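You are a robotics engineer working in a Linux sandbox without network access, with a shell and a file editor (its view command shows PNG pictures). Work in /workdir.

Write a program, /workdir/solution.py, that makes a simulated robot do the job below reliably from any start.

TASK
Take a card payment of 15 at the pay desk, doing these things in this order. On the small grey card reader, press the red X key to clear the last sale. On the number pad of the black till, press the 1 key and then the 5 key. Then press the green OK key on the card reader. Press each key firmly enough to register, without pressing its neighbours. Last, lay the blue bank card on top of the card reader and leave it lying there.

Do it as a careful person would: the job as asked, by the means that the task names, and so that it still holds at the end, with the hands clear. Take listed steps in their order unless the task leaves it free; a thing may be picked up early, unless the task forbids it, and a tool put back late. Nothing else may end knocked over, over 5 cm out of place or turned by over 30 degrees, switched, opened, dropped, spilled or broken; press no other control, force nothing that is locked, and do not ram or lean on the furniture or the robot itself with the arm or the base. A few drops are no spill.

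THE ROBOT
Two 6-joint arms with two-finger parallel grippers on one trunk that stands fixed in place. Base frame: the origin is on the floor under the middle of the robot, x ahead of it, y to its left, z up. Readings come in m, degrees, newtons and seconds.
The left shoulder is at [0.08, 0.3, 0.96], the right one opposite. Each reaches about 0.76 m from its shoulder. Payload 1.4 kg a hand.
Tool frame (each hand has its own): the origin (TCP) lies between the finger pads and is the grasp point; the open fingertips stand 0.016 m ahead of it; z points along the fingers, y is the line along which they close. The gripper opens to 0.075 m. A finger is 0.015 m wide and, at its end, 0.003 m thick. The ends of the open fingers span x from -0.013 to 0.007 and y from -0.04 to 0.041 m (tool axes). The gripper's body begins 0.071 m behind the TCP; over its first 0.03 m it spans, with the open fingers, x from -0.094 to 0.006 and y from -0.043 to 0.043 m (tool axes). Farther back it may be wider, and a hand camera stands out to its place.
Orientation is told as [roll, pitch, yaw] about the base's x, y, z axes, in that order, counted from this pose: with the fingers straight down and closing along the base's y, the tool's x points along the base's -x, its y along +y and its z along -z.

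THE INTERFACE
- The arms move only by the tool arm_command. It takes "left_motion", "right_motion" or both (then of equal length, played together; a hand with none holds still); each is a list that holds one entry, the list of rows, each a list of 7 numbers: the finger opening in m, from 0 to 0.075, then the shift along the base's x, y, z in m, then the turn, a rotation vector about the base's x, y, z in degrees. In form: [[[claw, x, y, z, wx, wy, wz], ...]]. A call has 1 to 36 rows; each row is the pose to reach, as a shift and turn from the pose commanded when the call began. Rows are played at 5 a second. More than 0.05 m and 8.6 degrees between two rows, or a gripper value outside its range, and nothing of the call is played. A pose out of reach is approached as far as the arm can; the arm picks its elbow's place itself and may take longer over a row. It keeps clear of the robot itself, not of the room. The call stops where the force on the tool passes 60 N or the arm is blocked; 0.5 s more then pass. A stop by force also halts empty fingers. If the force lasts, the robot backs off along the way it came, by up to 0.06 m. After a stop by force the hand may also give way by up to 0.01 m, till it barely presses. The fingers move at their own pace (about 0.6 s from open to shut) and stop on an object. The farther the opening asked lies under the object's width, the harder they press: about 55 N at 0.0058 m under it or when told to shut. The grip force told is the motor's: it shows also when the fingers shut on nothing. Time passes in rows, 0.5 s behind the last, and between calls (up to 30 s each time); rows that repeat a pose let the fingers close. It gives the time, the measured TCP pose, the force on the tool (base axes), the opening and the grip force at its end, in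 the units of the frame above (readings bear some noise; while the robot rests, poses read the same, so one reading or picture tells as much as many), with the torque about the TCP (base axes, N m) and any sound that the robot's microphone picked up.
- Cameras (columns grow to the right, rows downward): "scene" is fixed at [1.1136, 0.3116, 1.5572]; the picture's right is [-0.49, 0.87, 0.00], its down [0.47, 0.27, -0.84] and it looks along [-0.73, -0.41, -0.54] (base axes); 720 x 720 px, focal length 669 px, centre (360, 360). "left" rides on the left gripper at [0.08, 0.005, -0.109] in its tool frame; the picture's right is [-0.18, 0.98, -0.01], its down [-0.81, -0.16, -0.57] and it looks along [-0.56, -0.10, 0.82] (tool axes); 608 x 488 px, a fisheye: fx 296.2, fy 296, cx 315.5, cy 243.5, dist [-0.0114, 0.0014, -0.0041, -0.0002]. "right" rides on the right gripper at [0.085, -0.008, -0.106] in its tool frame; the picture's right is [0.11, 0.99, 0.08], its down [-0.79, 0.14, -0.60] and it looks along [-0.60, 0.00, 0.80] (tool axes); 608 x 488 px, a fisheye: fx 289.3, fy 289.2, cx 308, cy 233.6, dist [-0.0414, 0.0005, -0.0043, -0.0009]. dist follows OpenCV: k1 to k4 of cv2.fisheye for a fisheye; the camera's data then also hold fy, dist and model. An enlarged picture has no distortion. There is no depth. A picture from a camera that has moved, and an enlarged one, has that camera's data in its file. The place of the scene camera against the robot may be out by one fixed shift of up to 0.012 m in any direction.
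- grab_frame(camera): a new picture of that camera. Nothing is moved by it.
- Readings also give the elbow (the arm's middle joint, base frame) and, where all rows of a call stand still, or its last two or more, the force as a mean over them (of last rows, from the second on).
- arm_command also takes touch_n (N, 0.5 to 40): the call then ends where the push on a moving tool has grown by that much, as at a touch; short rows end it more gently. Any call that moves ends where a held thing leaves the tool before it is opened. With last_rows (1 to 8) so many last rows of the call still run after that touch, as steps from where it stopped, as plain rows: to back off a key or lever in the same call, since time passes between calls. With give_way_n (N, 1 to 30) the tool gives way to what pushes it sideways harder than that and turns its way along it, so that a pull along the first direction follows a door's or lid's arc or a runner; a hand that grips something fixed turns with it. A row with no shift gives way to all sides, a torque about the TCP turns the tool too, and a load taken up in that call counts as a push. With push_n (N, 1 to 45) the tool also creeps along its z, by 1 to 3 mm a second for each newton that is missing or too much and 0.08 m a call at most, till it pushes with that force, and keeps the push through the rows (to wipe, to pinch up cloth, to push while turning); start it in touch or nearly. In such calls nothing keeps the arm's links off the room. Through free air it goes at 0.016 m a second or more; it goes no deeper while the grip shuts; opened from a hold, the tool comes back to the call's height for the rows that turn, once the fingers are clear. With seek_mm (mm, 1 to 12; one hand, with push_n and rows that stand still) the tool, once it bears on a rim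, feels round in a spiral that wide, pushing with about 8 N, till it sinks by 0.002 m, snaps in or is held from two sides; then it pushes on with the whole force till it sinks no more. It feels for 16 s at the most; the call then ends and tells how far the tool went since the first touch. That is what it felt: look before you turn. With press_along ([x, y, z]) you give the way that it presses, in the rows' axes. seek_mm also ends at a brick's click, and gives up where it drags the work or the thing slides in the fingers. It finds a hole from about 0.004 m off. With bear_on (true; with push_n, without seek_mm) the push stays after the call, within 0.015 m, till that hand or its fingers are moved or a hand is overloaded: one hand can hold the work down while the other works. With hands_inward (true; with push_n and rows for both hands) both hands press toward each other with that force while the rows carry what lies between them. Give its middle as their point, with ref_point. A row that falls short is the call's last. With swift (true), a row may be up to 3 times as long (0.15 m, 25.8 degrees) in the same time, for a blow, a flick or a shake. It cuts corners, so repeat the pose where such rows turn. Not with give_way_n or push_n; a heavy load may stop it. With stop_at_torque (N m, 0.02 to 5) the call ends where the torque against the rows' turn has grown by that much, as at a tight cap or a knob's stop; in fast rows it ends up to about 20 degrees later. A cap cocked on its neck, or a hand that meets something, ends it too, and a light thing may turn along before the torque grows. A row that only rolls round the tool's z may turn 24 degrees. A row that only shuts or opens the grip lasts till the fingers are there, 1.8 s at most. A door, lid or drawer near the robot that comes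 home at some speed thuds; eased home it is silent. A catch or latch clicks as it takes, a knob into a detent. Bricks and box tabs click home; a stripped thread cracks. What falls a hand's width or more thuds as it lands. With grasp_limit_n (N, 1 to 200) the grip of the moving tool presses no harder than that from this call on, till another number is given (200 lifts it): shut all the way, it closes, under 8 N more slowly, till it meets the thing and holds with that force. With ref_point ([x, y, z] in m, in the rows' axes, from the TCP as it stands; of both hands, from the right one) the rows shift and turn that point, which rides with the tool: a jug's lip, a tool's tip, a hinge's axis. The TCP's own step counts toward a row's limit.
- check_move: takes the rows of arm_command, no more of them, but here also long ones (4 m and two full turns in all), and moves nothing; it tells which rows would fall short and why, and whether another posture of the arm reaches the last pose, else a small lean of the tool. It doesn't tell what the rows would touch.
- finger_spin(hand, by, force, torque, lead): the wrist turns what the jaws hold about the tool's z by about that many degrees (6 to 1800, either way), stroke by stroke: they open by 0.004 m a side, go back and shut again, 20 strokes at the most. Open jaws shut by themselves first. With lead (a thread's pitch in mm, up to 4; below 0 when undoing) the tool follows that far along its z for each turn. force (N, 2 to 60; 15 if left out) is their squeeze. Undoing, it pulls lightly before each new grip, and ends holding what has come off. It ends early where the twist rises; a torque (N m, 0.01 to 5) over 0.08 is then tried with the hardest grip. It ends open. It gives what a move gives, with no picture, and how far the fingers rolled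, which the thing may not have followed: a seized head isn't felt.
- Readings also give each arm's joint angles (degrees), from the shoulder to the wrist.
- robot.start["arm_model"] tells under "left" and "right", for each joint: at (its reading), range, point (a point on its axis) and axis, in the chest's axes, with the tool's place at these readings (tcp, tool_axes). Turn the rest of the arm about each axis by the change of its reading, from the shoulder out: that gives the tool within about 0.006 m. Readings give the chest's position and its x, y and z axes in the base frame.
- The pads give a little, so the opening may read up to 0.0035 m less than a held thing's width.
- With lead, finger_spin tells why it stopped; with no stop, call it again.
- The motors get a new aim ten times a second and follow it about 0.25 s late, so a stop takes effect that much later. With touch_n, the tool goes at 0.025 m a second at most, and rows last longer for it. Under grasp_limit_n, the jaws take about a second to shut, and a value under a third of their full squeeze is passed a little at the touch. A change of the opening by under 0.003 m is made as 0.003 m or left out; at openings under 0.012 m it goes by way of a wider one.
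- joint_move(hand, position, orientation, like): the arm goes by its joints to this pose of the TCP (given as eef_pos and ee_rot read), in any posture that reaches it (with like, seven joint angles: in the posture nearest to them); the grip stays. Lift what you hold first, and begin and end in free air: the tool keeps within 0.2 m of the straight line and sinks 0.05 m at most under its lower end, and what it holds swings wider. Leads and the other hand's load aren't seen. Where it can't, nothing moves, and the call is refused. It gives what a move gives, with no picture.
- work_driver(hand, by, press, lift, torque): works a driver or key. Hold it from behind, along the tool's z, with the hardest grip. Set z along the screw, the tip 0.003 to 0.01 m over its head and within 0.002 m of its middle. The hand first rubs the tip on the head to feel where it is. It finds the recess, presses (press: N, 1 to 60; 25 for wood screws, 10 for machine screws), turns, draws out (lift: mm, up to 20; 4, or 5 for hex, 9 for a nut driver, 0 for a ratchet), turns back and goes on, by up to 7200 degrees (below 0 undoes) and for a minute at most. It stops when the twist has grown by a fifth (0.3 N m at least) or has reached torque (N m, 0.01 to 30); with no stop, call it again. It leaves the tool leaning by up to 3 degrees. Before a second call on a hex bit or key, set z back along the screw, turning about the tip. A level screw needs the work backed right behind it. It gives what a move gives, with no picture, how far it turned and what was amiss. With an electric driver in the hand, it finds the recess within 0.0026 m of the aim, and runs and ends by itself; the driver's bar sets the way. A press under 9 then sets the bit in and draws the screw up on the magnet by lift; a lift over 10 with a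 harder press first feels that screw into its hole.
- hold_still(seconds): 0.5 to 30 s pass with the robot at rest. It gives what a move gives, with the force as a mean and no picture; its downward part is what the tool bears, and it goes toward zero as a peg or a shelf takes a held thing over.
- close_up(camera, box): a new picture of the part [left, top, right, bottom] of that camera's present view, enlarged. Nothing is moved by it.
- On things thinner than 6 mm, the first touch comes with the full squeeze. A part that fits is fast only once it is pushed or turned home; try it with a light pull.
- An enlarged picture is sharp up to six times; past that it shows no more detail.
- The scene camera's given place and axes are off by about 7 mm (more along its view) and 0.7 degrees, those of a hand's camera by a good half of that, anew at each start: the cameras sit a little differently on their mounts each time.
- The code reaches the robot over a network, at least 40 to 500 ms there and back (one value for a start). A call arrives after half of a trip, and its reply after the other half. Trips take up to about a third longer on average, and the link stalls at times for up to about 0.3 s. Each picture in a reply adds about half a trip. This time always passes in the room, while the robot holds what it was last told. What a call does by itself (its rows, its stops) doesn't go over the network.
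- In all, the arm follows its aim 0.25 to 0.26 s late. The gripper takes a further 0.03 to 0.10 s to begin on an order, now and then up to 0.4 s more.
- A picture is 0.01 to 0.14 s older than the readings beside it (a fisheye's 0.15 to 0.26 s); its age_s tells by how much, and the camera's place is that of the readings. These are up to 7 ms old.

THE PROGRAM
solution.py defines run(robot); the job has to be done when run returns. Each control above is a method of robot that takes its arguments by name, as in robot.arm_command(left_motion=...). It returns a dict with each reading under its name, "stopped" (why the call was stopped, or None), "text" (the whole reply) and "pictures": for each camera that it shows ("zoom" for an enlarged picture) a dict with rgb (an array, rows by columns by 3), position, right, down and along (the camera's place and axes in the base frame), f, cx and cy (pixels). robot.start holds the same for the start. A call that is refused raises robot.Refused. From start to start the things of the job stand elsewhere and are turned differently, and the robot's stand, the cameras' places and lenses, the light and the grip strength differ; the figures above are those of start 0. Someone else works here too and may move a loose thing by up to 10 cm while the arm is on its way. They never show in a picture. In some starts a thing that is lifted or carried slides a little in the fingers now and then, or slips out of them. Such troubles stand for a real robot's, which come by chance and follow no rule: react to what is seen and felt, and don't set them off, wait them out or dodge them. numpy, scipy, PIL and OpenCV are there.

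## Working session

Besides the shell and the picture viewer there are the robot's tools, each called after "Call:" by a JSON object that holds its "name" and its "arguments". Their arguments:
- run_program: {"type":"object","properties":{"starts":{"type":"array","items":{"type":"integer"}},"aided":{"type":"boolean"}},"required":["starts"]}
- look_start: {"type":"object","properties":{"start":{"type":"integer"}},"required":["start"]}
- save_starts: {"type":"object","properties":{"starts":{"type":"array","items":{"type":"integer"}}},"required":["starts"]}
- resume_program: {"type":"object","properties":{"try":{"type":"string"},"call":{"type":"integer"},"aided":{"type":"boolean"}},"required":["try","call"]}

Start 0 reads:
time: 0.0
left_eef_pos: [0.3102, 0.2997, 1.0327]
left_ee_rot: [0.4, -1.2, -0.6]
left_contact_force: [0.5, -1.2, 0.6]
left_torque: [-0.02, -0.03, 0.0]
left_grip_width: 0.0751
left_grip_force: 0.1
left_joint angles: [0.3, 4.8, 0.0, 87.3, 86.7, 90.3, -0.3]
left_elbow: [0.1019, 0.3, 1.2229]
right_eef_pos: [0.2365, -0.4625, 1.0342]
right_ee_rot: [-0.4, 0.0, -0.3]
right_contact_force: [0.3, 0.5, 0.1]
right_torque: [-0.01, -0.02, 0.0]
right_grip_width: 0.0751
right_grip_force: 0.0
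right_joint angles: [-36.2, 1.3, 0.0, 90.8, 87.6, 90.3, -35.9]
right_elbow: [0.0809, -0.3149, 1.2241]
chest position: [-0.0, 0.0, 0.96]
chest axes: [[1.0, 0.0, 0.0], [0.0, 1.0, 0.0], [0.0, 0.0, 1.0]]
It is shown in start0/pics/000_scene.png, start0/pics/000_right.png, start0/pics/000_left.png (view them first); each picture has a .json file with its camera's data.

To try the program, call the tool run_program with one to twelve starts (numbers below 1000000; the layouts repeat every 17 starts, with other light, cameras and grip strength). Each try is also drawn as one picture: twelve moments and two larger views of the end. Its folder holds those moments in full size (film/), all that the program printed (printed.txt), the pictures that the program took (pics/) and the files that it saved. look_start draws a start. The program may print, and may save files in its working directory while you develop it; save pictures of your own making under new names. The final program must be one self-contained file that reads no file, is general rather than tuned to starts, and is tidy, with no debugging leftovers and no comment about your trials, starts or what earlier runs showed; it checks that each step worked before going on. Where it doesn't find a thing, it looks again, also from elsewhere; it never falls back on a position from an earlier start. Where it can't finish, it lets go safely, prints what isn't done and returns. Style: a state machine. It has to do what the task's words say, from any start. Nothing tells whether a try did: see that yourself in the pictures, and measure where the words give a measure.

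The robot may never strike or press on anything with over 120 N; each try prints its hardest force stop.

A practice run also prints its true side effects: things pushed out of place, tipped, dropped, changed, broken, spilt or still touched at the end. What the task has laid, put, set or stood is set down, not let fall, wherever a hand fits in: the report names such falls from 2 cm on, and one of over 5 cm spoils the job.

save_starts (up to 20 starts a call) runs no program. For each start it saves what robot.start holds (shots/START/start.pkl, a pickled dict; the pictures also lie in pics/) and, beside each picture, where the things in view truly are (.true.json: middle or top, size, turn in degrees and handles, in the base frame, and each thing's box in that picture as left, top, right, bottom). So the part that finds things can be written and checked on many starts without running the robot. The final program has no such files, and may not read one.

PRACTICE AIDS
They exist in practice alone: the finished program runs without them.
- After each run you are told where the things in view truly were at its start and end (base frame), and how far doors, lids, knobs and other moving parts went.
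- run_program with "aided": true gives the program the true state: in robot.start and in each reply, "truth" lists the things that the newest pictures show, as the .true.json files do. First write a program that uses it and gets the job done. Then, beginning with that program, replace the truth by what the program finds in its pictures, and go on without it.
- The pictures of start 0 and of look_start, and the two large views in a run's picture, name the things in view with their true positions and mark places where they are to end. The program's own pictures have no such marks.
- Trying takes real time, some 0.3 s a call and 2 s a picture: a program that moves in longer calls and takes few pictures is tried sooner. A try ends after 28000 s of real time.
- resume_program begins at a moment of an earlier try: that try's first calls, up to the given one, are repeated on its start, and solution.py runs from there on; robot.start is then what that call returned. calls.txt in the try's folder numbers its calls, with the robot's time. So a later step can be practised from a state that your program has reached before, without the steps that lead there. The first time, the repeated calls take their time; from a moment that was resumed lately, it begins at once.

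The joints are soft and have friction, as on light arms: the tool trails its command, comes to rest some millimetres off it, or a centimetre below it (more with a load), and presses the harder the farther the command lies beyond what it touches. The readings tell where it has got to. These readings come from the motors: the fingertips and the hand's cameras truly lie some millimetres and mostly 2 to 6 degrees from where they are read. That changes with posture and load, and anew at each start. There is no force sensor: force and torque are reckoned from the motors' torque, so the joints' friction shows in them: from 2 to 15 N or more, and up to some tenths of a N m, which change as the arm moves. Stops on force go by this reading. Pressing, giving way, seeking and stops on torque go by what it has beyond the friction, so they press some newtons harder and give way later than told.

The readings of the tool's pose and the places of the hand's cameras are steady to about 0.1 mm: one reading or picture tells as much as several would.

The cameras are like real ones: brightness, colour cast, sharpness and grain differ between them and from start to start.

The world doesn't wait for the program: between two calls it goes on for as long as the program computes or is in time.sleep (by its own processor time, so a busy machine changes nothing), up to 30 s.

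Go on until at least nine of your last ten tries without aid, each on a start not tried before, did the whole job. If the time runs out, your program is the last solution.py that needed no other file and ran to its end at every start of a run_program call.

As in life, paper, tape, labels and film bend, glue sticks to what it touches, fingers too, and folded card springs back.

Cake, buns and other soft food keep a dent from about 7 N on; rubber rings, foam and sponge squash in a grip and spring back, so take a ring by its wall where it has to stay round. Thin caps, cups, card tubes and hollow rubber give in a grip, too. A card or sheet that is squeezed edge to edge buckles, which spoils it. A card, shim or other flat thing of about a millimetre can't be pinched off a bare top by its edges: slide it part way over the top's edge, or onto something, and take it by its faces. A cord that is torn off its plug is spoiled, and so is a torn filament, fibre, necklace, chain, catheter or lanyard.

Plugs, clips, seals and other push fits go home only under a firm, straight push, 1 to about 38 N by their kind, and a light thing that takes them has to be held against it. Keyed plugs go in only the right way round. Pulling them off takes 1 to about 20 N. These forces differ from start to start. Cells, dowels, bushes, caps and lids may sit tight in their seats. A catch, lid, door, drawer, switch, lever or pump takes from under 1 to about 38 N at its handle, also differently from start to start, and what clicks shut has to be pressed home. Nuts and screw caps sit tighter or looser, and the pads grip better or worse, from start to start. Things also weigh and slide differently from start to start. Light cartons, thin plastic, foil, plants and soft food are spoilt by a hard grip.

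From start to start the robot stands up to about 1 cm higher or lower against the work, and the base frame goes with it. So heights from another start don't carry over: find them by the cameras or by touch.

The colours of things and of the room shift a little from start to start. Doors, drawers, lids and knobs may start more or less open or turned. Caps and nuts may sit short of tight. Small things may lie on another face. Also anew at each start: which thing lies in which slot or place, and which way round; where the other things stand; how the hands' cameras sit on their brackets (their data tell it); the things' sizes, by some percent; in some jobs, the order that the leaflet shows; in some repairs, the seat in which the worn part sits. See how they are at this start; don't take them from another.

```bash
cd /workdir; ls -laR . | head -50; cat start0/pics/*.json; nproc; free -g; python3 -c "import cv2, scipy, numpy; print(cv2.__version__, scipy.__version__, numpy.__version__)"
```

```text
.:
total 16
drwxr-xr-x  4 agent agent 4096 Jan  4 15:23 .
drwxr-xr-x 22 root  root  4096 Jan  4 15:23 ..
drwxr-xr-x  2 agent agent 4096 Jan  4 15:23 pics
drwxr-xr-x  3 agent agent 4096 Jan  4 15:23 start0

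./pics:
total 8
drwxr-xr-x 2 agent agent 4096 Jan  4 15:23 .
drwxr-xr-x 4 agent agent 4096 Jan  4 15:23 ..

./start0:
total 12
drwxr-xr-x 3 agent agent 4096 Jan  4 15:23 .
drwxr-xr-x 4 agent agent 4096 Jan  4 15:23 ..
drwxr-xr-x 2 agent agent 4096 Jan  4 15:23 pics

./start0/pics:
total 1504
drwxr-xr-x 2 agent agent   4096 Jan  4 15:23 .
drwxr-xr-x 3 agent agent   4096 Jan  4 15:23 ..
-rw-r--r-- 1 agent agent    277 Jan  1  1970 000_left.json
-rw-r--r-- 1 agent agent 417445 Jan  1  1970 000_left.png
-rw-r--r-- 1 agent agent    278 Jan  1  1970 000_right.json
-rw-r--r-- 1 agent agent 365896 Jan  1  1970 000_right.png
-rw-r--r-- 1 agent agent    197 Jan  1  1970 000_scene.json
-rw-r--r-- 1 agent agent 730994 Jan  1  1970 000_scene.png
{"position": [0.2278, 0.3047, 1.1384], "right": [0.1924, 0.9811, 0.0215], "down": [0.7925, -0.1682, 0.5862], "along": [0.5787, -0.0958, -0.8098], "f": 296.2, "cx": 315.5, "cy": 243.5, "fy": 296.0, "dist": [-0.0114, 0.0014, -0.0041, -0.0002], "model": "fisheye", "age_s": 0.209}{"position": [0.1503, -0.4701, 1.1401], "right": [-0.1078, 0.9901, -0.0901], "down": [0.7905, 0.1403, 0.5962], "along": [0.6029, -0.007, -0.7978], "f": 289.3, "cx": 308.0, "cy": 233.6, "fy": 289.2, "dist": [-0.0414, 0.0005, -0.0043, -0.0009], "model": "fisheye", "age_s": 0.215}{"position": [1.1136, 0.3116, 1.5572], "right": [-0.4898, 0.8718, 0.0], "down": [0.4734, 0.2659, -0.8397], "along": [-0.7321, -0.4113, -0.543], "f": 669.0, "cx": 360.0, "cy": 360.0, "age_s": 0.031}2
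               total        used        free      shared  buff/cache   available
Mem:               3           0           3           0           0           3
Swap:              0           0           0
4.12.0 1.16.1 2.3.5
```

View /workdir/start0/pics/000_scene.png

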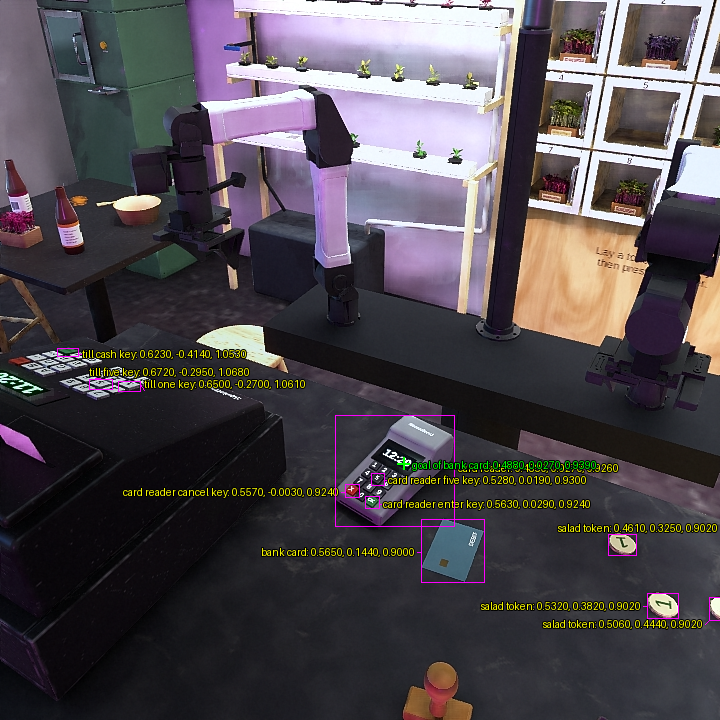

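View /workdir/start0/pics/000_right.png

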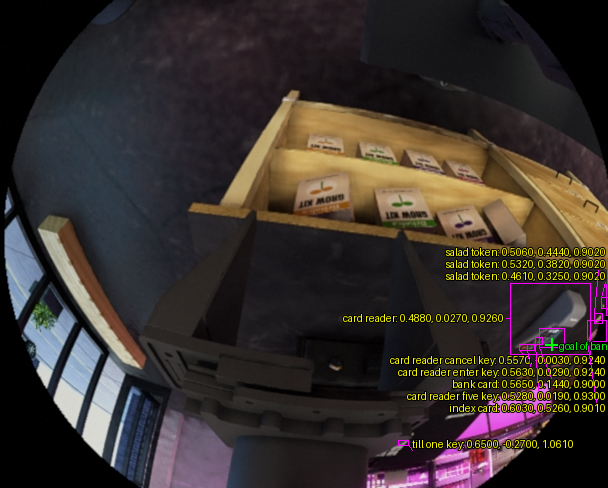

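View /workdir/start0/pics/000_left.png

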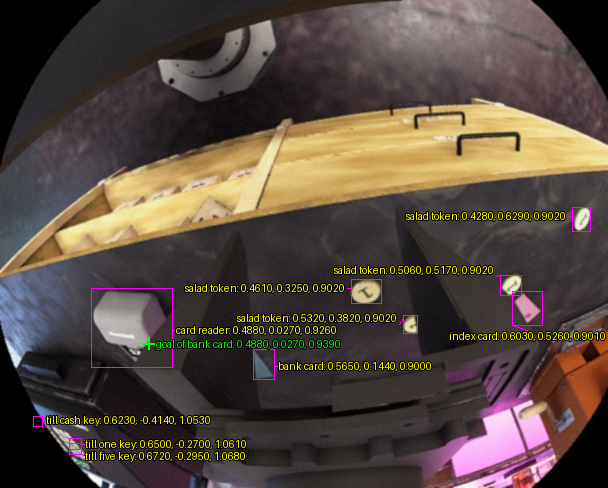

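Call:
{"name": "save_starts", "arguments": {"starts": [0,1,2,3,4,5,6,7,8,9,10,11,12,13,14,15,16,17,18,19]}}

```text
shots/0: start.pkl, pics/000_scene.true.json, pics/000_right.true.json, pics/000_left.true.json
shots/1: start.pkl, pics/000_scene.true.json, pics/000_right.true.json, pics/000_left.true.json
shots/2: start.pkl, pics/000_scene.true.json, pics/000_right.true.json, pics/000_left.true.json
shots/3: start.pkl, pics/000_scene.true.json, pics/000_right.true.json, pics/000_left.true.json
shots/4: start.pkl, pics/000_scene.true.json, pics/000_right.true.json, pics/000_left.true.json
shots/5: start.pkl, pics/000_scene.true.json, pics/000_right.true.json, pics/000_left.true.json
shots/6: start.pkl, pics/000_scene.true.json, pics/000_right.true.json, pics/000_left.true.json
shots/7: start.pkl, pics/000_scene.true.json, pics/000_right.true.json, pics/000_left.true.json
shots/8: start.pkl, pics/000_scene.true.json, pics/000_right.true.json, pics/000_left.true.json
shots/9: start.pkl, pics/000_scene.true.json, pics/000_right.true.json, pics/000_left.true.json
shots/10: start.pkl, pics/000_scene.true.json, pics/000_right.true.json, pics/000_left.true.json
shots/11: start.pkl, pics/000_scene.true.json, pics/000_right.true.json, pics/000_left.true.json
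shots/12: start.pkl, pics/000_scene.true.json, pics/000_right.true.json, pics/000_left.true.json
shots/13: start.pkl, pics/000_scene.true.json, pics/000_right.true.json, pics/000_left.true.json
shots/14: start.pkl, pics/000_scene.true.json, pics/000_right.true.json, pics/000_left.true.json
shots/15: start.pkl, pics/000_scene.true.json, pics/000_right.true.json, pics/000_left.true.json
shots/16: start.pkl, pics/000_scene.true.json, pics/000_right.true.json, pics/000_left.true.json
shots/17: start.pkl, pics/000_scene.true.json, pics/000_right.true.json, pics/000_left.true.json
shots/18: start.pkl, pics/000_scene.true.json, pics/000_right.true.json, pics/000_left.true.json
shots/19: start.pkl, pics/000_scene.true.json, pics/000_right.true.json, pics/000_left.true.json
```

```bash
cd /workdir; ls shots/0 shots/0/pics; cat shots/0/pics/000_scene.true.json; echo; python3 -c "
import pickle
s=pickle.load(open('shots/0/start.pkl','rb'))
for k,v in s.items():
    if k!='pictures': print(k,repr(v))
for c,p in s['pictures'].items():
    print(c,{k:(v if k!='rgb' else v.shape) for k,v in p.items()})
"
```

```text
shots/0:
pics
start.pkl

shots/0/pics:
000_left.json
000_left.png
000_left.true.json
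000_right.json
000_right.png
000_right.true.json
000_scene.json
000_scene.png
000_scene.true.json
{"time_s": 0.0, "things": [{"name": "card reader cancel key", "centre": [0.557, -0.003, 0.924], "handles": [[0.557, -0.003, 0.926]], "moves": "slides", "axis": [-0.18, 0.04, -0.98], "now": -0.0, "shut_open": [0.0, 0.002], "box": [345, 484, 359, 497]}, {"name": "till one key", "centre": [0.65, -0.27, 1.061], "handles": [[0.649, -0.27, 1.062]], "moves": "slides", "axis": [0.3, -0.01, -0.95], "now": -0.0, "shut_open": [0.0, 0.002], "box": [118, 381, 140, 391]}, {"name": "till five key", "centre": [0.672, -0.295, 1.068], "handles": [[0.672, -0.295, 1.07]], "moves": "slides", "axis": [0.3, -0.01, -0.95], "now": -0.0, "shut_open": [0.0, 0.002], "box": [89, 379, 112, 389]}, {"name": "card reader enter key", "centre": [0.563, 0.029, 0.924], "handles": [[0.564, 0.029, 0.926]], "moves": "slides", "axis": [-0.18, 0.04, -0.98], "now": -0.0, "shut_open": [0.0, 0.002], "box": [365, 496, 379, 508]}, {"name": "bank card", "centre": [0.565, 0.144, 0.9], "size": [0.086, 0.054, 0.001], "yaw": -175.0, "tilt": 0, "foot_top_z": [0.9, 0.9], "box": [421, 519, 484, 582]}, {"name": "card reader", "centre": [0.488, 0.027, 0.926], "size": [0.08, 0.17, 0.053], "yaw": 79.0, "tilt": 0, "foot_top_z": [0.9, 0.953], "box": [335, 415, 454, 526]}, {"name": "salad token", "centre": [0.461, 0.325, 0.902], "size": [0.032, 0.032, 0.005], "yaw": -66.0, "tilt": 0, "foot_top_z": [0.9, 0.905], "box": [608, 534, 636, 555]}, {"name": "salad token", "centre": [0.532, 0.382, 0.902], "size": [0.032, 0.032, 0.005], "yaw": -169.0, "tilt": 0, "foot_top_z": [0.9, 0.905], "box": [647, 593, 678, 618]}, {"name": "salad token", "centre": [0.506, 0.444, 0.902], "size": [0.032, 0.032, 0.005], "yaw": -104.0, "tilt": 0, "foot_top_z":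 [0.9, 0.905], "box": [709, 597, 720, 620]}, {"name": "salad token", "centre": [0.506, 0.517, 0.902], "size": [0.032, 0.032, 0.005], "yaw": -148.0, "tilt": 0, "foot_top_z": [0.9, 0.905]}, {"name": "card reader five key", "centre": [0.528, 0.019, 0.93], "handles": [[0.529, 0.019, 0.932]], "moves": "slides", "axis": [-0.18, 0.04, -0.98], "now": -0.0, "shut_open": [0.0, 0.002], "box": [371, 473, 384, 485]}, {"name": "salad token", "centre": [0.428, 0.629, 0.902], "size": [0.032, 0.032, 0.005], "yaw": -131.0, "tilt": 0, "foot_top_z": [0.9, 0.905]}, {"name": "till cash key", "centre": [0.623, -0.414, 1.053], "handles": [[0.622, -0.414, 1.055]], "moves": "slides", "axis": [0.3, -0.01, -0.95], "now": -0.0, "shut_open": [0.0, 0.002], "box": [57, 348, 78, 356]}, {"name": "index card", "centre": [0.603, 0.526, 0.901], "size": [0.127, 0.076, 0.002], "yaw": -46.0, "tilt": 0, "foot_top_z": [0.9, 0.902]}]}
stopped None
text 'time: 0.0\nleft_eef_pos: [0.3102, 0.2997, 1.0327]\nleft_ee_rot: [0.4, -1.2, -0.6]\nleft_contact_force: [0.5, -1.2, 0.6]\nleft_torque: [-0.02, -0.03, 0.0]\nleft_grip_width: 0.0751\nleft_grip_force: 0.1\nleft_joint angles: [0.3, 4.8, 0.0, 87.3, 86.7, 90.3, -0.3]\nleft_elbow: [0.1019, 0.3, 1.2229]\nright_eef_pos: [0.2365, -0.4625, 1.0342]\nright_ee_rot: [-0.4, 0.0, -0.3]\nright_contact_force: [0.3, 0.5, 0.1]\nright_torque: [-0.01, -0.02, 0.0]\nright_grip_width: 0.0751\nright_grip_force: 0.0\nright_joint angles: [-36.2, 1.3, 0.0, 90.8, 87.6, 90.3, -35.9]\nright_elbow: [0.0809, -0.3149, 1.2241]\nchest position: [-0.0, 0.0, 0.96]\nchest axes: [[1.0, 0.0, 0.0], [0.0, 1.0, 0.0], [0.0, 0.0, 1.0]]'
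time 0.0
left_eef_pos [0.3102, 0.2997, 1.0327]
left_ee_rot [0.4, -1.2, -0.6]
left_contact_force [0.5, -1.2, 0.6]
left_torque [-0.02, -0.03, 0.0]
left_grip_width 0.0751
left_grip_force 0.1
left_joint angles [0.3, 4.8, 0.0, 87.3, 86.7, 90.3, -0.3]
left_elbow [0.1019, 0.3, 1.2229]
right_eef_pos [0.2365, -0.4625, 1.0342]
right_ee_rot [-0.4, 0.0, -0.3]
right_contact_force [0.3, 0.5, 0.1]
right_torque [-0.01, -0.02, 0.0]
right_grip_width 0.0751
right_grip_force 0.0
right_joint angles [-36.2, 1.3, 0.0, 90.8, 87.6, 90.3, -35.9]
right_elbow [0.0809, -0.3149, 1.2241]
chest position [-0.0, 0.0, 0.96]
chest axes [[1.0, 0.0, 0.0], [0.0, 1.0, 0.0], [0.0, 0.0, 1.0]]
arm_model {'left': {'at': [0.32, 4.81, 0.0, 87.34, 86.69, 90.35, -0.28], 'range': [[-148.0, 173.0], [-88.0, 118.0], [0.0, 0.0], [2.0, 175.0], [-88.0, 88.0], [2.0, 178.0], [-118.0, 118.0]], 'point': [[0.06, 0.3, -0.0409], [0.08, 0.2999, 0.0], [0.08, 0.2999, 0.0], [0.1021, 0.2997, 0.2631], [0.3492, 0.2983, 0.3138], [0.3902, 0.2981, 0.2406], [0.3514, 0.2986, 0.2045]], 'axis': [[0.0, 0.0, -1.0], [0.0056, 1.0, 0.0], [0.0, 0.0, 0.0], [0.0056, 1.0, 0.0], [0.0056, 1.0, 0.0], [0.9998, -0.0056, 0.0202], [-0.0202, -0.0059, 0.9998]], 'slides': [False, False, False, False, False, False, False], 'tcp': [0.3101, 0.2998, 0.0727], 'tool_axes': [[-0.9997, 0.0105, -0.0201], [0.0104, 0.9999, 0.0061], [0.0202, 0.0059, -0.9998]]}, 'right': {'at': [-36.19, 1.34, 0.0, 90.84, 87.6, 90.31, -35.91], 'range': [[-148.0, 173.0], [-88.0, 118.0], [0.0, 0.0], [2.0, 175.0], [-88.0, 88.0], [2.0, 178.0], [-118.0, 118.0]], 'point': [[0.06, -0.3, -0.0409], [0.0762, -0.3118, 0.0], [0.0762, -0.3118, 0.0], [0.0811, -0.3154, 0.2639], [0.2805, -0.4613, 0.3146], [0.3126, -0.4849, 0.2407], [0.2808, -0.4618, 0.2053]], 'axis': [[0.0, 0.0, 1.0], [0.5905, 0.807, 0.0], [0.0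, 0.0, 0.0], [0.5905, 0.807, 0.0], [0.5905, 0.807, 0.0], [-0.807, 0.5905, -0.0039], [-0.0001, -0.0067, -1.0]], 'slides': [False, False, False, False, False, False, False], 'tcp': [0.2367, -0.4624, 0.0743], 'tool_axes': [[-1.0, 0.005, 0.0], [0.005, 1.0, -0.0067], [-0.0001, -0.0067, -1.0]]}}
scene {'position': array([1.1136, 0.3116, 1.5572]), 'right': array([-0.4898,  0.8718,  0.    ]), 'down': array([ 0.4734,  0.2659, -0.8397]), 'along': array([-0.7321, -0.4113, -0.543 ]), 'f': 669.0, 'cx': 360.0, 'cy': 360.0, 'age_s': 0.031, 'rgb': (720, 720, 3)}
right {'position': array([ 0.1503, -0.4701,  1.1401]), 'right': array([-0.1078,  0.9901, -0.0901]), 'down': array([0.7905, 0.1403, 0.5962]), 'along': array([ 0.6029, -0.007 , -0.7978]), 'f': 289.3, 'cx': 308.0, 'cy': 233.6, 'fy': 289.2, 'dist': array([-0.0414,  0.0005, -0.0043, -0.0009]), 'model': 'fisheye', 'age_s': 0.215, 'rgb': (488, 608, 3)}
left {'position': array([0.2278, 0.3047, 1.1384]), 'right': array([0.1924, 0.9811, 0.0215]), 'down': array([ 0.7925, -0.1682,  0.5862]), 'along': array([ 0.5787, -0.0958, -0.8098]), 'f': 296.2, 'cx': 315.5, 'cy': 243.5, 'fy': 296.0, 'dist': array([-0.0114,  0.0014, -0.0041, -0.0002]), 'model': 'fisheye', 'age_s': 0.209, 'rgb': (488, 608, 3)}
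```

```bash
cd /workdir; mkdir -p dev; cat > dev/m.py <<'E'
import pickle,json,numpy as np,cv2
ims=[]
for i in range(20):
    s=pickle.load(open(f'shots/{i}/start.pkl','rb'))
    T={}
    for c in ['scene','left','right']:
        t=json.load(open(f'shots/{i}/pics/000_{c}.true.json'))
        for o in (t if isinstance(t,list) else t['things']): T[o['name']]=o
    print(i,s['pictures']['scene']['position'],s['pictures']['scene']['along'],s['left_eef_pos'],s['right_eef_pos'])
    for n,o in T.items():
        if 'token' not in n: print('   ',{k:v for k,v in o.items() if k!='box'})
    im=s['pictures']['scene']['rgb'][:,:,::-1].copy()
    cv2.putText(im,str(i),(10,40),0,1.3,(0,255,255),3)
    ims.append(im)
for k in range(0,20,4):
    cv2.imwrite(f'dev/m{k//4}.png',np.vstack([np.hstack(ims[k:k+2]),np.hstack(ims[k+2:k+4])]))
E
python3 dev/m.py | head -70
```

```text
0 [1.1136 0.3116 1.5572] [-0.7321 -0.4113 -0.543 ] [0.3102, 0.2997, 1.0327] [0.2365, -0.4625, 1.0342]
    {'name': 'card reader cancel key', 'centre': [0.557, -0.003, 0.924], 'handles': [[0.557, -0.003, 0.926]], 'moves': 'slides', 'axis': [-0.18, 0.04, -0.98], 'now': -0.0, 'shut_open': [0.0, 0.002]}
    {'name': 'till one key', 'centre': [0.65, -0.27, 1.061], 'handles': [[0.649, -0.27, 1.062]], 'moves': 'slides', 'axis': [0.3, -0.01, -0.95], 'now': -0.0, 'shut_open': [0.0, 0.002]}
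    {'name': 'till five key', 'centre': [0.672, -0.295, 1.068], 'handles': [[0.672, -0.295, 1.07]], 'moves': 'slides', 'axis': [0.3, -0.01, -0.95], 'now': -0.0, 'shut_open': [0.0, 0.002]}
    {'name': 'card reader enter key', 'centre': [0.563, 0.029, 0.924], 'handles': [[0.564, 0.029, 0.926]], 'moves': 'slides', 'axis': [-0.18, 0.04, -0.98], 'now': -0.0, 'shut_open': [0.0, 0.002]}
    {'name': 'bank card', 'centre': [0.565, 0.144, 0.9], 'size': [0.086, 0.054, 0.001], 'yaw': -175.0, 'tilt': 0, 'foot_top_z': [0.9, 0.9]}
    {'name': 'card reader', 'centre': [0.488, 0.027, 0.926], 'size': [0.08, 0.17, 0.053], 'yaw': 79.0, 'tilt': 0, 'foot_top_z': [0.9, 0.953]}
    {'name': 'card reader five key', 'centre': [0.528, 0.019, 0.93], 'handles': [[0.529, 0.019, 0.932]], 'moves': 'slides', 'axis': [-0.18, 0.04, -0.98], 'now': -0.0, 'shut_open': [0.0, 0.002]}
    {'name': 'till cash key', 'centre': [0.623, -0.414, 1.053], 'handles': [[0.622, -0.414, 1.055]], 'moves': 'slides', 'axis': [0.3, -0.01, -0.95], 'now': -0.0, 'shut_open': [0.0, 0.002]}
    {'name': 'index card', 'centre': [0.603, 0.526, 0.901], 'size': [0.127, 0.076, 0.002], 'yaw': -46.0, 'tilt': 0, 'foot_top_z': [0.9, 0.902]}
1 [-0.0422 -0.5641  1.7608] [ 0.4385  0.4399 -0.7838] [0.3087, 0.3013, 1.033] [0.2363, -0.4626, 1.0343]
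    {'name': 'card reader cancel key', 'centre': [0.387, 0.107, 0.919], 'handles': [[0.386, 0.108, 0.92]], 'moves': 'slides', 'axis': [0.17, -0.07, -0.98], 'now': -0.0, 'shut_open': [0.0, 0.002]}
    {'name': 'till one key', 'centre': [0.602, -0.317, 1.055], 'handles': [[0.601, -0.317, 1.057]], 'moves': 'slides', 'axis': [0.3, -0.02, -0.95], 'now': -0.0, 'shut_open': [0.0, 0.002]}
    {'name': 'till five key', 'centre': [0.623, -0.342, 1.063], 'handles': [[0.623, -0.342, 1.064]], 'moves': 'slides', 'axis': [0.3, -0.02, -0.95], 'now': -0.0, 'shut_open': [0.0, 0.002]}
    {'name': 'card reader enter key', 'centre': [0.375, 0.077, 0.919], 'handles': [[0.374, 0.077, 0.92]], 'moves': 'slides', 'axis': [0.17, -0.07, -0.98], 'now': -0.0, 'shut_open': [0.0, 0.002]}
    {'name': 'bank card', 'centre': [0.521, 0.287, 0.895], 'size': [0.086, 0.054, 0.001], 'yaw': -110.0, 'tilt': 0, 'foot_top_z': [0.894, 0.895]}
    {'name': 'card reader', 'centre': [0.449, 0.065, 0.921], 'size': [0.08, 0.17, 0.053], 'yaw': -112.0, 'tilt': 0, 'foot_top_z': [0.894, 0.947]}
    {'name': 'card reader five key', 'centre': [0.411, 0.08, 0.925], 'handles': [[0.411, 0.08, 0.927]], 'moves': 'slides', 'axis': [0.17, -0.07, -0.98], 'now': -0.0, 'shut_open': [0.0, 0.002]}
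    {'name': 'till cash key', 'centre': [0.57, -0.459, 1.048], 'handles': [[0.57, -0.459, 1.05]], 'moves': 'slides', 'axis': [0.3, -0.02, -0.95], 'now': -0.0, 'shut_open': [0.0, 0.002]}
    {'name': 'till void key', 'centre': [0.639, -0.464, 1.07], 'handles': [[0.638, -0.464, 1.071]], 'moves': 'slides', 'axis': [0.3, -0.02, -0.95], 'now': -0.0, 'shut_open': [0.0, 0.002]}
    {'name': 'index card', 'centre': [0.585, 0.575, 0.895], 'size': [0.127, 0.076, 0.002], 'yaw': -97.0, 'tilt': 0, 'foot_top_z': [0.894, 0.897]}
    {'name': 'till cash drawer', 'centre': [0.625, -0.344, 0.931], 'handles': [[0.456, -0.333, 0.95]], 'moves': 'slides', 'axis': [-1.0, 0.06, 0.0], 'now': 0.0, 'shut_open': [0.0, 0.3]}
2 [ 0.4317 -0.696   1.7673] [ 0.0895  0.7269 -0.6809] [0.3064, 0.2992, 1.0335] [0.238, -0.4606, 1.0341]
    {'name': 'card reader cancel key', 'centre': [0.664, 0.166, 0.927], 'handles': [[0.664, 0.167, 0.929]], 'moves': 'slides', 'axis': [-0.05, -0.18, -0.98], 'now': -0.0, 'shut_open': [0.0, 0.002]}
    {'name': 'till one key', 'centre': [0.617, -0.203, 1.064], 'handles': [[0.617, -0.203, 1.065]], 'moves': 'slides', 'axis': [0.3, -0.01, -0.95], 'now': -0.0, 'shut_open': [0.0, 0.002]}
    {'name': 'till five key', 'centre': [0.639, -0.228, 1.071], 'handles': [[0.638, -0.228, 1.073]], 'moves': 'slides', 'axis': [0.3, -0.01, -0.95], 'now': -0.0, 'shut_open': [0.0, 0.002]}
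    {'name': 'card reader enter key', 'centre': [0.632, 0.174, 0.927], 'handles': [[0.632, 0.175, 0.929]], 'moves': 'slides', 'axis': [-0.05, -0.18, -0.98], 'now': -0.0, 'shut_open': [0.0, 0.002]}
    {'name': 'bank card', 'centre': [0.449, 0.159, 0.903], 'size': [0.086, 0.054, 0.001], 'yaw': -23.0, 'tilt': 0, 'foot_top_z': [0.903, 0.903]}
    {'name': 'card reader', 'centre': [0.63, 0.099, 0.929], 'size': [0.08, 0.17, 0.053], 'yaw': 166.0, 'tilt': 0, 'foot_top_z': [0.903, 0.956]}
    {'name': 'index card', 'centre': [0.572, 0.503, 0.904], 'size': [0.127, 0.076, 0.002], 'yaw': -130.0, 'tilt': 0, 'foot_top_z': [0.903, 0.905]}
    {'name': 'till cash key', 'centre': [0.588, -0.346, 1.056], 'handles': [[0.587, -0.346, 1.058]], 'moves': 'slides', 'axis': [0.3, -0.01, -0.95], 'now': -0.0, 'shut_open': [0.0, 0.002]}
    {'name': 'card reader five key', 'centre': [0.64, 0.139, 0.933], 'handles': [[0.64, 0.139, 0.935]], 'moves': 'slides', 'axis': [-0.05, -0.18, -0.98], 'now': -0.0, 'shut_open': [0.0, 0.002]}
    {'name': 'rubber stamp', 'centre': [0.724, 0.334, 0.942], 'size': [0.062, 0.032, 0.078], 'yaw': -72.0, 'tilt': 0, 'foot_top_z': [0.903, 0.981], 'handles': [[0.724, 0.334, 0.963]]}
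    {'name': 'till void key', 'centre': [0.656, -0.349, 1.078], 'handles': [[0.656, -0.349, 1.08]], 'moves': 'slides', 'axis': [0.3, -0.01, -0.95], 'now': -0.0, 'shut_open': [0.0, 0.002]}
3 [ 0.1078 -0.6601  1.7079] [ 0.3697  0.5536 -0.7463] [0.3058, 0.2979, 1.0333] [0.2382, -0.4598, 1.0338]
    {'name': 'card reader cancel key', 'centre': [0.54, 0.241, 0.916], 'handles': [[0.54, 0.241, 0.918]], 'moves': 'slides', 'axis': [0.11, -0.15, -0.98], 'now': -0.0, 'shut_open': [0.0, 0.002]}
    {'name': 'till one key', 'centre': [0.644, -0.281, 1.052], 'handles': [[0.643, -0.281, 1.054]], 'moves': 'slides', 'axis': [0.3, -0.02, -0.95], 'now': -0.0, 'shut_open': [0.0, 0.002]}
    {'name': 'till five key', 'centre': [0.665, -0.307, 1.06], 'handles': [[0.664, -0.307, 1.061]], 'moves': 'slides', 'axis': [0.3, -0.02, -0.95], 'now': -0.0, 'shut_open': [0.0, 0.002]}
    {'name': 'card reader enter key', 'centre': [0.514, 0.22, 0.916], 'handles': [[0.514, 0.221, 0.918]], 'moves': 'slides', 'axis': [0.11, -0.15, -0.98], 'now': -0.0, 'shut_open': [0.0, 0.002]}
    {'name': 'bank card', 'centre': [0.416, 0.238, 0.892], 'size': [0.086, 0.054, 0.001], 'yaw': 22.0, 'tilt': 0, 'foot_top_z': [0.891, 0.892]}
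    {'name': 'card reader', 'centre': [0.572, 0.172, 0.918], 'size': [0.08, 0.17, 0.053], 'yaw': -142.0, 'tilt': 0, 'foot_top_z': [0.891, 0.944]}
    {'name': 'card reader five key', 'centre': [0.547, 0.205, 0.922], 'handles': [[0.547, 0.205, 0.924]], 'moves': 'slides', 'axis': [0.11, -0.15, -0.98], 'now': -0.0, 'shut_open': [0.0, 0.002]}
    {'name': 'till cash key', 'centre': [0.61, -0.423, 1.045], 'handles': [[0.61, -0.423, 1.047]], 'moves': 'slides', 'axis': [0.3, -0.02, -0.95], 'now': -0.0, 'shut_open': [0.0, 0.002]}
    {'name': 'till void key', 'centre': [0.679, -0.428, 1.067], 'handles': [[0.678, -0.428, 1.069]], 'moves': 'slides', 'axis': [0.3, -0.02, -0.95], 'now': -0.0, 'shut_open': [0.0, 0.002]}
4 [0.7395 0.4459 1.7629] [-0.3252 -0.5347 -0.78  ] [0.3061, 0.2997, 1.0335] [0.2364, -0.4624, 1.0343]
    {'name': 'card reader cancel key', 'centre': [0.441, 0.136, 0.923], 'handles': [[0.441, 0.136, 0.925]], 'moves': 'slides', 'axis': [0.17, -0.08, -0.98], 'now': -0.0, 'shut_open': [0.0, 0.002]}
    {'name': 'till one key', 'centre': [0.637, -0.306, 1.06], 'handles': [[0.636, -0.306, 1.061]], 'moves': 'slides', 'axis': [0.3, -0.03, -0.95], 'now': -0.0, 'shut_open': [0.0, 0.002]}
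    {'name': 'till five key', 'centre': [0.657, -0.333, 1.067], 'handles': [[0.656, -0.333, 1.068]], 'moves': 'slides', 'axis': [0.3, -0.03, -0.95], 'now': -0.0, 'shut_open': [0.0, 0.002]}
    {'name': 'card reader enter key', 'centre': [0.427, 0.107, 0.923], 'handles': [[0.426, 0.107, 0.925]], 'moves': 'slides', 'axis': [0.17, -0.08, -0.98], 'now': -0.0, 'shut_open': [0.0, 0.002]}
    {'name': 'bank card', 'centre': [0.536, 0.246, 0.899], 'size': [0.086, 0.054, 0.001], 'yaw': 80.0, 'tilt': 0, 'foot_top_z': [0.898, 0.899]}
    {'name': 'card reader', 'centre': [0.5, 0.089, 0.925], 'size': [0.08, 0.17, 0.053], 'yaw': -116.0, 'tilt': 0, 'foot_top_z': [0.898, 0.951]}
    {'name': 'card reader five key', 'centre': [0.463, 0.107, 0.929], 'handles': [[0.463, 0.107, 0.931]], 'moves': 'slides', 'axis': [0.17, -0.08, -0.98], 'now': -0.0, 'shut_open': [0.0, 0.002]}
    {'name': 'till cash key', 'centre': [0.598, -0.447, 1.052], 'handles': [[0.598, -0.447, 1.054]], 'moves': 'slides', 'axis': [0.3, -0.03, -0.95], 'now': -0.0, 'shut_open': [0.0, 0.002]}
    {'name': 'till void key', 'centre': [0.667, -0.454, 1.074], 'handles': [[0.666, -0.454, 1.076]], 'moves': 'slides', 'axis': [0.3, -0.03, -0.95], 'now': -0.0, 'shut_open': [0.0, 0.002]}
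5 [0.4764 0.8329 1.6511] [-0.0061 -0.8389 -0.5442] [0.238, 0.4612, 1.0344] [0.3075, -0.3023, 0.8847]
    {'name': 'card reader cancel key', 'centre': [0.581, 0.142, 0.917], 'handles': [[0.581, 0.143, 0.918]], 'moves': 'slides', 'axis': [0.11, -0.15, -0.98], 'now': -0.0, 'shut_open': [0.0, 0.002]}
    {'name': 'till one key', 'centre': [0.675, -0.311, 1.053], 'handles': [[0.675, -0.311, 1.055]], 'moves': 'slides', 'axis': [0.3, 0.03, -0.95], 'now': -0.0, 'shut_open': [0.0, 0.002]}
    {'name': 'till five key', 'centre': [0.7, -0.333, 1.061], 'handles': [[0.7, -0.333, 1.062]], 'moves': 'slides', 'axis': [0.3, 0.03, -0.95], 'now': -0.0, 'shut_open': [0.0, 0.002]}
    {'name': 'card reader enter key', 'centre': [0.554, 0.123, 0.917], 'handles': [[0.554, 0.124, 0.918]], 'moves': 'slides', 'axis': [0.11, -0.15, -0.98], 'now': -0.0, 'shut_open': [0.0, 0.002]}
    {'name': 'bank card', 'centre': [0.532, 0.21, 0.893], 'size': [0.086, 0.054, 0.001], 'yaw': -163.0, 'tilt': 0, 'foot_top_z': [0.892, 0.893]}
    {'name': 'card reader', 'centre': [0.61, 0.073, 0.919], 'size': [0.08, 0.17, 0.053], 'yaw': -145.0, 'tilt': 0, 'foot_top_z': [0.892, 0.945]}
    {'name': 'index card', 'centre': [0.535, 0.531, 0.893], 'size': [0.127, 0.076, 0.002], 'yaw': -112.0, 'tilt': 0, 'foot_top_z': [0.892, 0.895]}
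    {'name': 'grow kit', 'centre': [0.554, -0.352, 0.612], 'size': [0.116, 0.065, 0.159], 'yaw': -88.0, 'tilt': 0, 'foot_top_z': [0.532, 0.691]}
    {'name': 'till cash drawer', 'centre': [0.703, -0.334, 0.929], 'handles': [[0.534, -0.349, 0.948]], 'moves': 'slides', 'axis': [-1.0, -0.09, 0.0], 'now': 0.0, 'shut_open': [0.0, 0.3]}
    {'name': 'till cash key', 'centre': [0.665, -0.457, 1.046], 'handles': [[0.665, -0.457, 1.048]], 'moves': 'slides', 'axis': [0.3, 0.03, -0.95], 'now': -0.0, 'shut_open': [0.0, 0.002]}
6 [ 1.2114 -0.1006  1.5563] [-0.8509  0.1122 -0.5132] [0.238, 0.4613, 1.0337] [0.3024, -0.3004, 0.8843]
    {'name': 'card reader cancel key', 'centre': [0.494, 0.194, 0.92], 'handles': [[0.494, 0.194, 0.922]], 'moves': 'slides', 'axis': [-0.03, -0.19, -0.98], 'now': -0.0, 'shut_open': [0.0, 0.002]}
    {'name': 'till one key', 'centre': [0.658, -0.212, 1.056], 'handles': [[0.657, -0.212, 1.058]], 'moves': 'slides', 'axis': [0.3, 0.03, -0.95], 'now': -0.0, 'shut_open': [0.0, 0.002]}
    {'name': 'till five key', 'centre': [0.683, -0.234, 1.064], 'handles': [[0.683, -0.234, 1.065]], 'moves': 'slides', 'axis': [0.3, 0.03, -0.95], 'now': -0.0, 'shut_open': [0.0, 0.002]}
    {'name': 'card reader enter key', 'centre': [0.461, 0.199, 0.92], 'handles': [[0.461, 0.2, 0.922]], 'moves': 'slides', 'axis': [-0.03, -0.19, -0.98], 'now': -0.0, 'shut_open': [0.0, 0.002]}Traceback (most recent call last):
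  File "/workdir/dev/m.py", line 11, in <module>
    if 'token' not in n: print('   ',{k:v for k,v in o.items() if k!='box'})
                         ~~~~~^^^^^^^^^^^^^^^^^^^^^^^^^^^^^^^^^^^^^^^^^^^^^^
BrokenPipeError: [Errno 32] Broken pipe
```

```bash
cd /workdir; cat > dev/m.py <<'E'
import pickle,json,numpy as np,cv2
ims=[]
for i in range(20):
    s=pickle.load(open(f'shots/{i}/start.pkl','rb'))
    T={};tok=[]
    for c in ['scene','left','right']:
        t=json.load(open(f'shots/{i}/pics/000_{c}.true.json'))
        for o in t['things']:
            T[o['name']]=o
            if 'size' in o and o['name'] not in('bank card','card reader') and o['centre'][2]>.85 and (o['name'][:7],o['centre'][:2]) not in tok and o['centre'][1]<.45: tok.append((o['name'][:7],o['centre'][:2]))
    g=lambda n:(T[n]['centre'],T[n].get('yaw'),T[n].get('tilt')) if n in T else None
    print(i,s['pictures']['scene']['position'],s['pictures']['scene']['f'],s['left_eef_pos'],s['right_eef_pos'])
    print('    card',g('bank card'),'reader',g('card reader'),'one',g('till one key'),g('till five key'),T['card reader']['size'])
    print('    ',tok)
    im=s['pictures']['scene']['rgb'][:,:,::-1].copy()
    cv2.putText(im,str(i),(10,40),0,1.3,(0,255,255),3)
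    ims.append(im)
for k in range(0,20,4):
    cv2.imwrite(f'dev/m{k//4}.png',np.vstack([np.hstack(ims[k:k+2]),np.hstack(ims[k+2:k+4])]))
E
python3 dev/m.py
```

```text
0 [1.1136 0.3116 1.5572] 669.0 [0.3102, 0.2997, 1.0327] [0.2365, -0.4625, 1.0342]
    card ([0.565, 0.144, 0.9], -175.0, 0) reader ([0.488, 0.027, 0.926], 79.0, 0) one ([0.65, -0.27, 1.061], None, None) ([0.672, -0.295, 1.068], None, None) [0.08, 0.17, 0.053]
     [('salad t', [0.461, 0.325]), ('salad t', [0.532, 0.382]), ('salad t', [0.506, 0.444])]
1 [-0.0422 -0.5641  1.7608] 663.8 [0.3087, 0.3013, 1.033] [0.2363, -0.4626, 1.0343]
    card ([0.521, 0.287, 0.895], -110.0, 0) reader ([0.449, 0.065, 0.921], -112.0, 0) one ([0.602, -0.317, 1.055], None, None) ([0.623, -0.342, 1.063], None, None) [0.08, 0.17, 0.053]
     [('salad t', [0.38, 0.432]), ('salad t', [0.472, 0.336]), ('salad t', [0.471, 0.4])]
2 [ 0.4317 -0.696   1.7673] 989.1 [0.3064, 0.2992, 1.0335] [0.238, -0.4606, 1.0341]
    card ([0.449, 0.159, 0.903], -23.0, 0) reader ([0.63, 0.099, 0.929], 166.0, 0) one ([0.617, -0.203, 1.064], None, None) ([0.639, -0.228, 1.071], None, None) [0.08, 0.17, 0.053]
     [('salad t', [0.425, 0.386]), ('rubber ', [0.724, 0.334])]
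3 [ 0.1078 -0.6601  1.7079] 727.6 [0.3058, 0.2979, 1.0333] [0.2382, -0.4598, 1.0338]
    card ([0.416, 0.238, 0.892], 22.0, 0) reader ([0.572, 0.172, 0.918], -142.0, 0) one ([0.644, -0.281, 1.052], None, None) ([0.665, -0.307, 1.06], None, None) [0.08, 0.17, 0.053]
     [('salad t', [0.536, 0.341]), ('salad t', [0.499, 0.444]), ('salad t', [0.557, 0.446])]
4 [0.7395 0.4459 1.7629] 699.5 [0.3061, 0.2997, 1.0335] [0.2364, -0.4624, 1.0343]
    card ([0.536, 0.246, 0.899], 80.0, 0) reader ([0.5, 0.089, 0.925], -116.0, 0) one ([0.637, -0.306, 1.06], None, None) ([0.657, -0.333, 1.067], None, None) [0.08, 0.17, 0.053]
     [('salad t', [0.455, 0.434]), ('salad t', [0.523, 0.34]), ('salad t', [0.556, 0.432])]
5 [0.4764 0.8329 1.6511] 853.9 [0.238, 0.4612, 1.0344] [0.3075, -0.3023, 0.8847]
    card ([0.532, 0.21, 0.893], -163.0, 0) reader ([0.61, 0.073, 0.919], -145.0, 0) one ([0.675, -0.311, 1.053], None, None) ([0.7, -0.333, 1.061], None, None) [0.08, 0.17, 0.053]
     [('salad t', [0.347, 0.385]), ('salad t', [0.353, 0.323]), ('salad t', [0.431, 0.326])]
6 [ 1.2114 -0.1006  1.5563] 793.8 [0.238, 0.4613, 1.0337] [0.3024, -0.3004, 0.8843]
    card ([0.332, 0.304, 0.896], -164.0, 0) reader ([0.466, 0.124, 0.922], 171.0, 0) one ([0.658, -0.212, 1.056], None, None) ([0.683, -0.234, 1.064], None, None) [0.08, 0.17, 0.053]
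     [('salad t', [0.322, 0.401]), ('salad t', [0.445, 0.412])]
7 [ 1.2028 -0.0789  1.6289] 635.5 [0.3143, 0.2998, 1.0333] [0.2366, -0.4629, 1.0347]
    card ([0.437, 0.247, 0.899], -177.0, 0) reader ([0.568, 0.225, 0.925], 138.0, 0) one ([0.636, -0.299, 1.06], None, None) ([0.657, -0.325, 1.067], None, None) [0.08, 0.17, 0.053]
     [('salad t', [0.423, 0.386]), ('salad t', [0.509, 0.385])]
8 [ 0.2985 -0.6634  1.6197] 889.6 [0.2988, 0.2435, 0.886] [0.3066, -0.3003, 0.8849]
    card ([0.458, 0.302, 0.891], 158.0, 0) reader ([0.586, 0.111, 0.917], 3.0, 0) one ([0.664, -0.258, 1.051], None, None) ([0.687, -0.281, 1.059], None, None) [0.08, 0.17, 0.053]
     [('salad t', [0.39, 0.418]), ('salad t', [0.456, 0.427])]
9 [ 1.179  -0.0912  1.6566] 862.1 [0.3055, 0.3007, 1.0327] [0.2364, -0.4625, 1.0344]
    card ([0.497, 0.232, 0.898], -16.0, 0) reader ([0.582, 0.034, 0.924], -167.0, 0) one ([0.647, -0.261, 1.059], None, None) ([0.667, -0.287, 1.066], None, None) [0.08, 0.17, 0.053]
     [('salad t', [0.479, 0.426]), ('salad t', [0.563, 0.447]), ('index c', [0.666, 0.444])]
10 [0.9696 0.1843 1.8978] 872.4 [0.2377, 0.4614, 1.0343] [0.3053, -0.3006, 0.8844]
    card ([0.411, 0.172, 0.902], -65.0, 0) reader ([0.497, -0.066, 0.928], -55.0, 0) one ([0.678, -0.281, 1.063], None, None) ([0.703, -0.303, 1.07], None, None) [0.08, 0.17, 0.053]
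     [('salad t', [0.352, 0.436]), ('salad t', [0.41, 0.417]), ('salad t', [0.374, 0.316])]
11 [0.5399 0.758  1.7785] 695.2 [0.2378, 0.4645, 1.0352] [0.3027, -0.3022, 0.884]
    card ([0.43, 0.422, 0.91], 125.0, 0) reader ([0.549, 0.275, 0.936], 49.0, 0) one ([0.678, -0.095, 1.07], None, None) ([0.704, -0.117, 1.078], None, None) [0.08, 0.17, 0.053]
     []
12 [ 0.0995 -0.5709  1.6286] 759.7 [0.306, 0.3018, 0.884] [0.3045, -0.3004, 0.8839]
    card ([0.479, 0.206, 0.893], -139.0, 0) reader ([0.638, 0.124, 0.919], 172.0, 0) one ([0.672, -0.206, 1.053], None, None) ([0.694, -0.23, 1.061], None, None) [0.08, 0.17, 0.053]
     [('salad t', [0.444, 0.395]), ('salad t', [0.506, 0.421])]
13 [ 0.475  -0.7241  1.6458] 941.6 [0.307, 0.2999, 0.884] [0.2976, -0.2443, 0.8837]
    card ([0.46, 0.07, 0.91], 8.0, 0) reader ([0.61, 0.062, 0.936], -100.0, 0) one ([0.663, -0.315, 1.07], None, None) ([0.685, -0.34, 1.077], None, None) [0.08, 0.17, 0.053]
     [('salad t', [0.446, 0.35]), ('salad t', [0.515, 0.373]), ('index c', [0.603, 0.393])]
14 [ 0.0149 -0.6389  1.6506] 753.8 [0.306, 0.3001, 1.0333] [0.2382, -0.4617, 1.0339]
    card ([0.555, 0.282, 0.905], -10.0, 0) reader ([0.613, 0.101, 0.931], -22.0, 0) one ([0.658, -0.279, 1.065], None, None) ([0.678, -0.305, 1.072], None, None) [0.08, 0.17, 0.053]
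     [('salad t', [0.496, 0.334]), ('salad t', [0.459, 0.448]), ('salad t', [0.55, 0.411])]
15 [1.1977 0.0232 1.7162] 932.0 [0.3061, 0.2998, 1.0331] [0.2361, -0.4632, 1.0344]
    card ([0.411, 0.258, 0.892], 166.0, 0) reader ([0.703, 0.072, 0.918], -150.0, 0) one ([0.635, -0.188, 1.053], None, None) ([0.657, -0.214, 1.06], None, None) [0.08, 0.17, 0.053]
     [('salad t', [0.446, 0.422])]
16 [ 1.0357 -0.0695  1.8306] 942.4 [0.2368, 0.4632, 1.0346] [0.301, -0.246, 0.8844]
    card ([0.347, 0.547, 0.906], -117.0, 0) reader ([0.549, 0.277, 0.932], -129.0, 0) one ([0.647, -0.002, 1.067], None, None) ([0.671, -0.025, 1.074], None, None) [0.08, 0.17, 0.053]
     []
17 [-0.1054 -0.5327  1.6358] 756.1 [0.3102, 0.2997, 1.0326] [0.2369, -0.4625, 1.0342]
    card ([0.565, 0.144, 0.9], -175.0, 0) reader ([0.488, 0.027, 0.926], 79.0, 0) one ([0.65, -0.27, 1.061], None, None) ([0.672, -0.295, 1.068], None, None) [0.08, 0.17, 0.053]
     [('salad t', [0.461, 0.325]), ('salad t', [0.532, 0.382]), ('salad t', [0.506, 0.444])]
18 [0.7352 0.5084 1.7336] 679.1 [0.3086, 0.2996, 1.0332] [0.2365, -0.4627, 1.0345]
    card ([0.521, 0.287, 0.895], -110.0, 0) reader ([0.449, 0.065, 0.921], -112.0, 0) one ([0.602, -0.317, 1.055], None, None) ([0.623, -0.342, 1.063], None, None) [0.08, 0.17, 0.053]
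     [('salad t', [0.38, 0.432]), ('salad t', [0.472, 0.336]), ('salad t', [0.471, 0.4])]
19 [ 1.1612 -0.0658  1.6694] 929.0 [0.3062, 0.3004, 1.0336] [0.2385, -0.4599, 1.0339]
    card ([0.449, 0.159, 0.903], -23.0, 0) reader ([0.63, 0.099, 0.929], 166.0, 0) one ([0.617, -0.203, 1.064], None, None) ([0.639, -0.228, 1.071], None, None) [0.08, 0.17, 0.053]
     [('salad t', [0.425, 0.386]), ('rubber ', [0.724, 0.334])]
```

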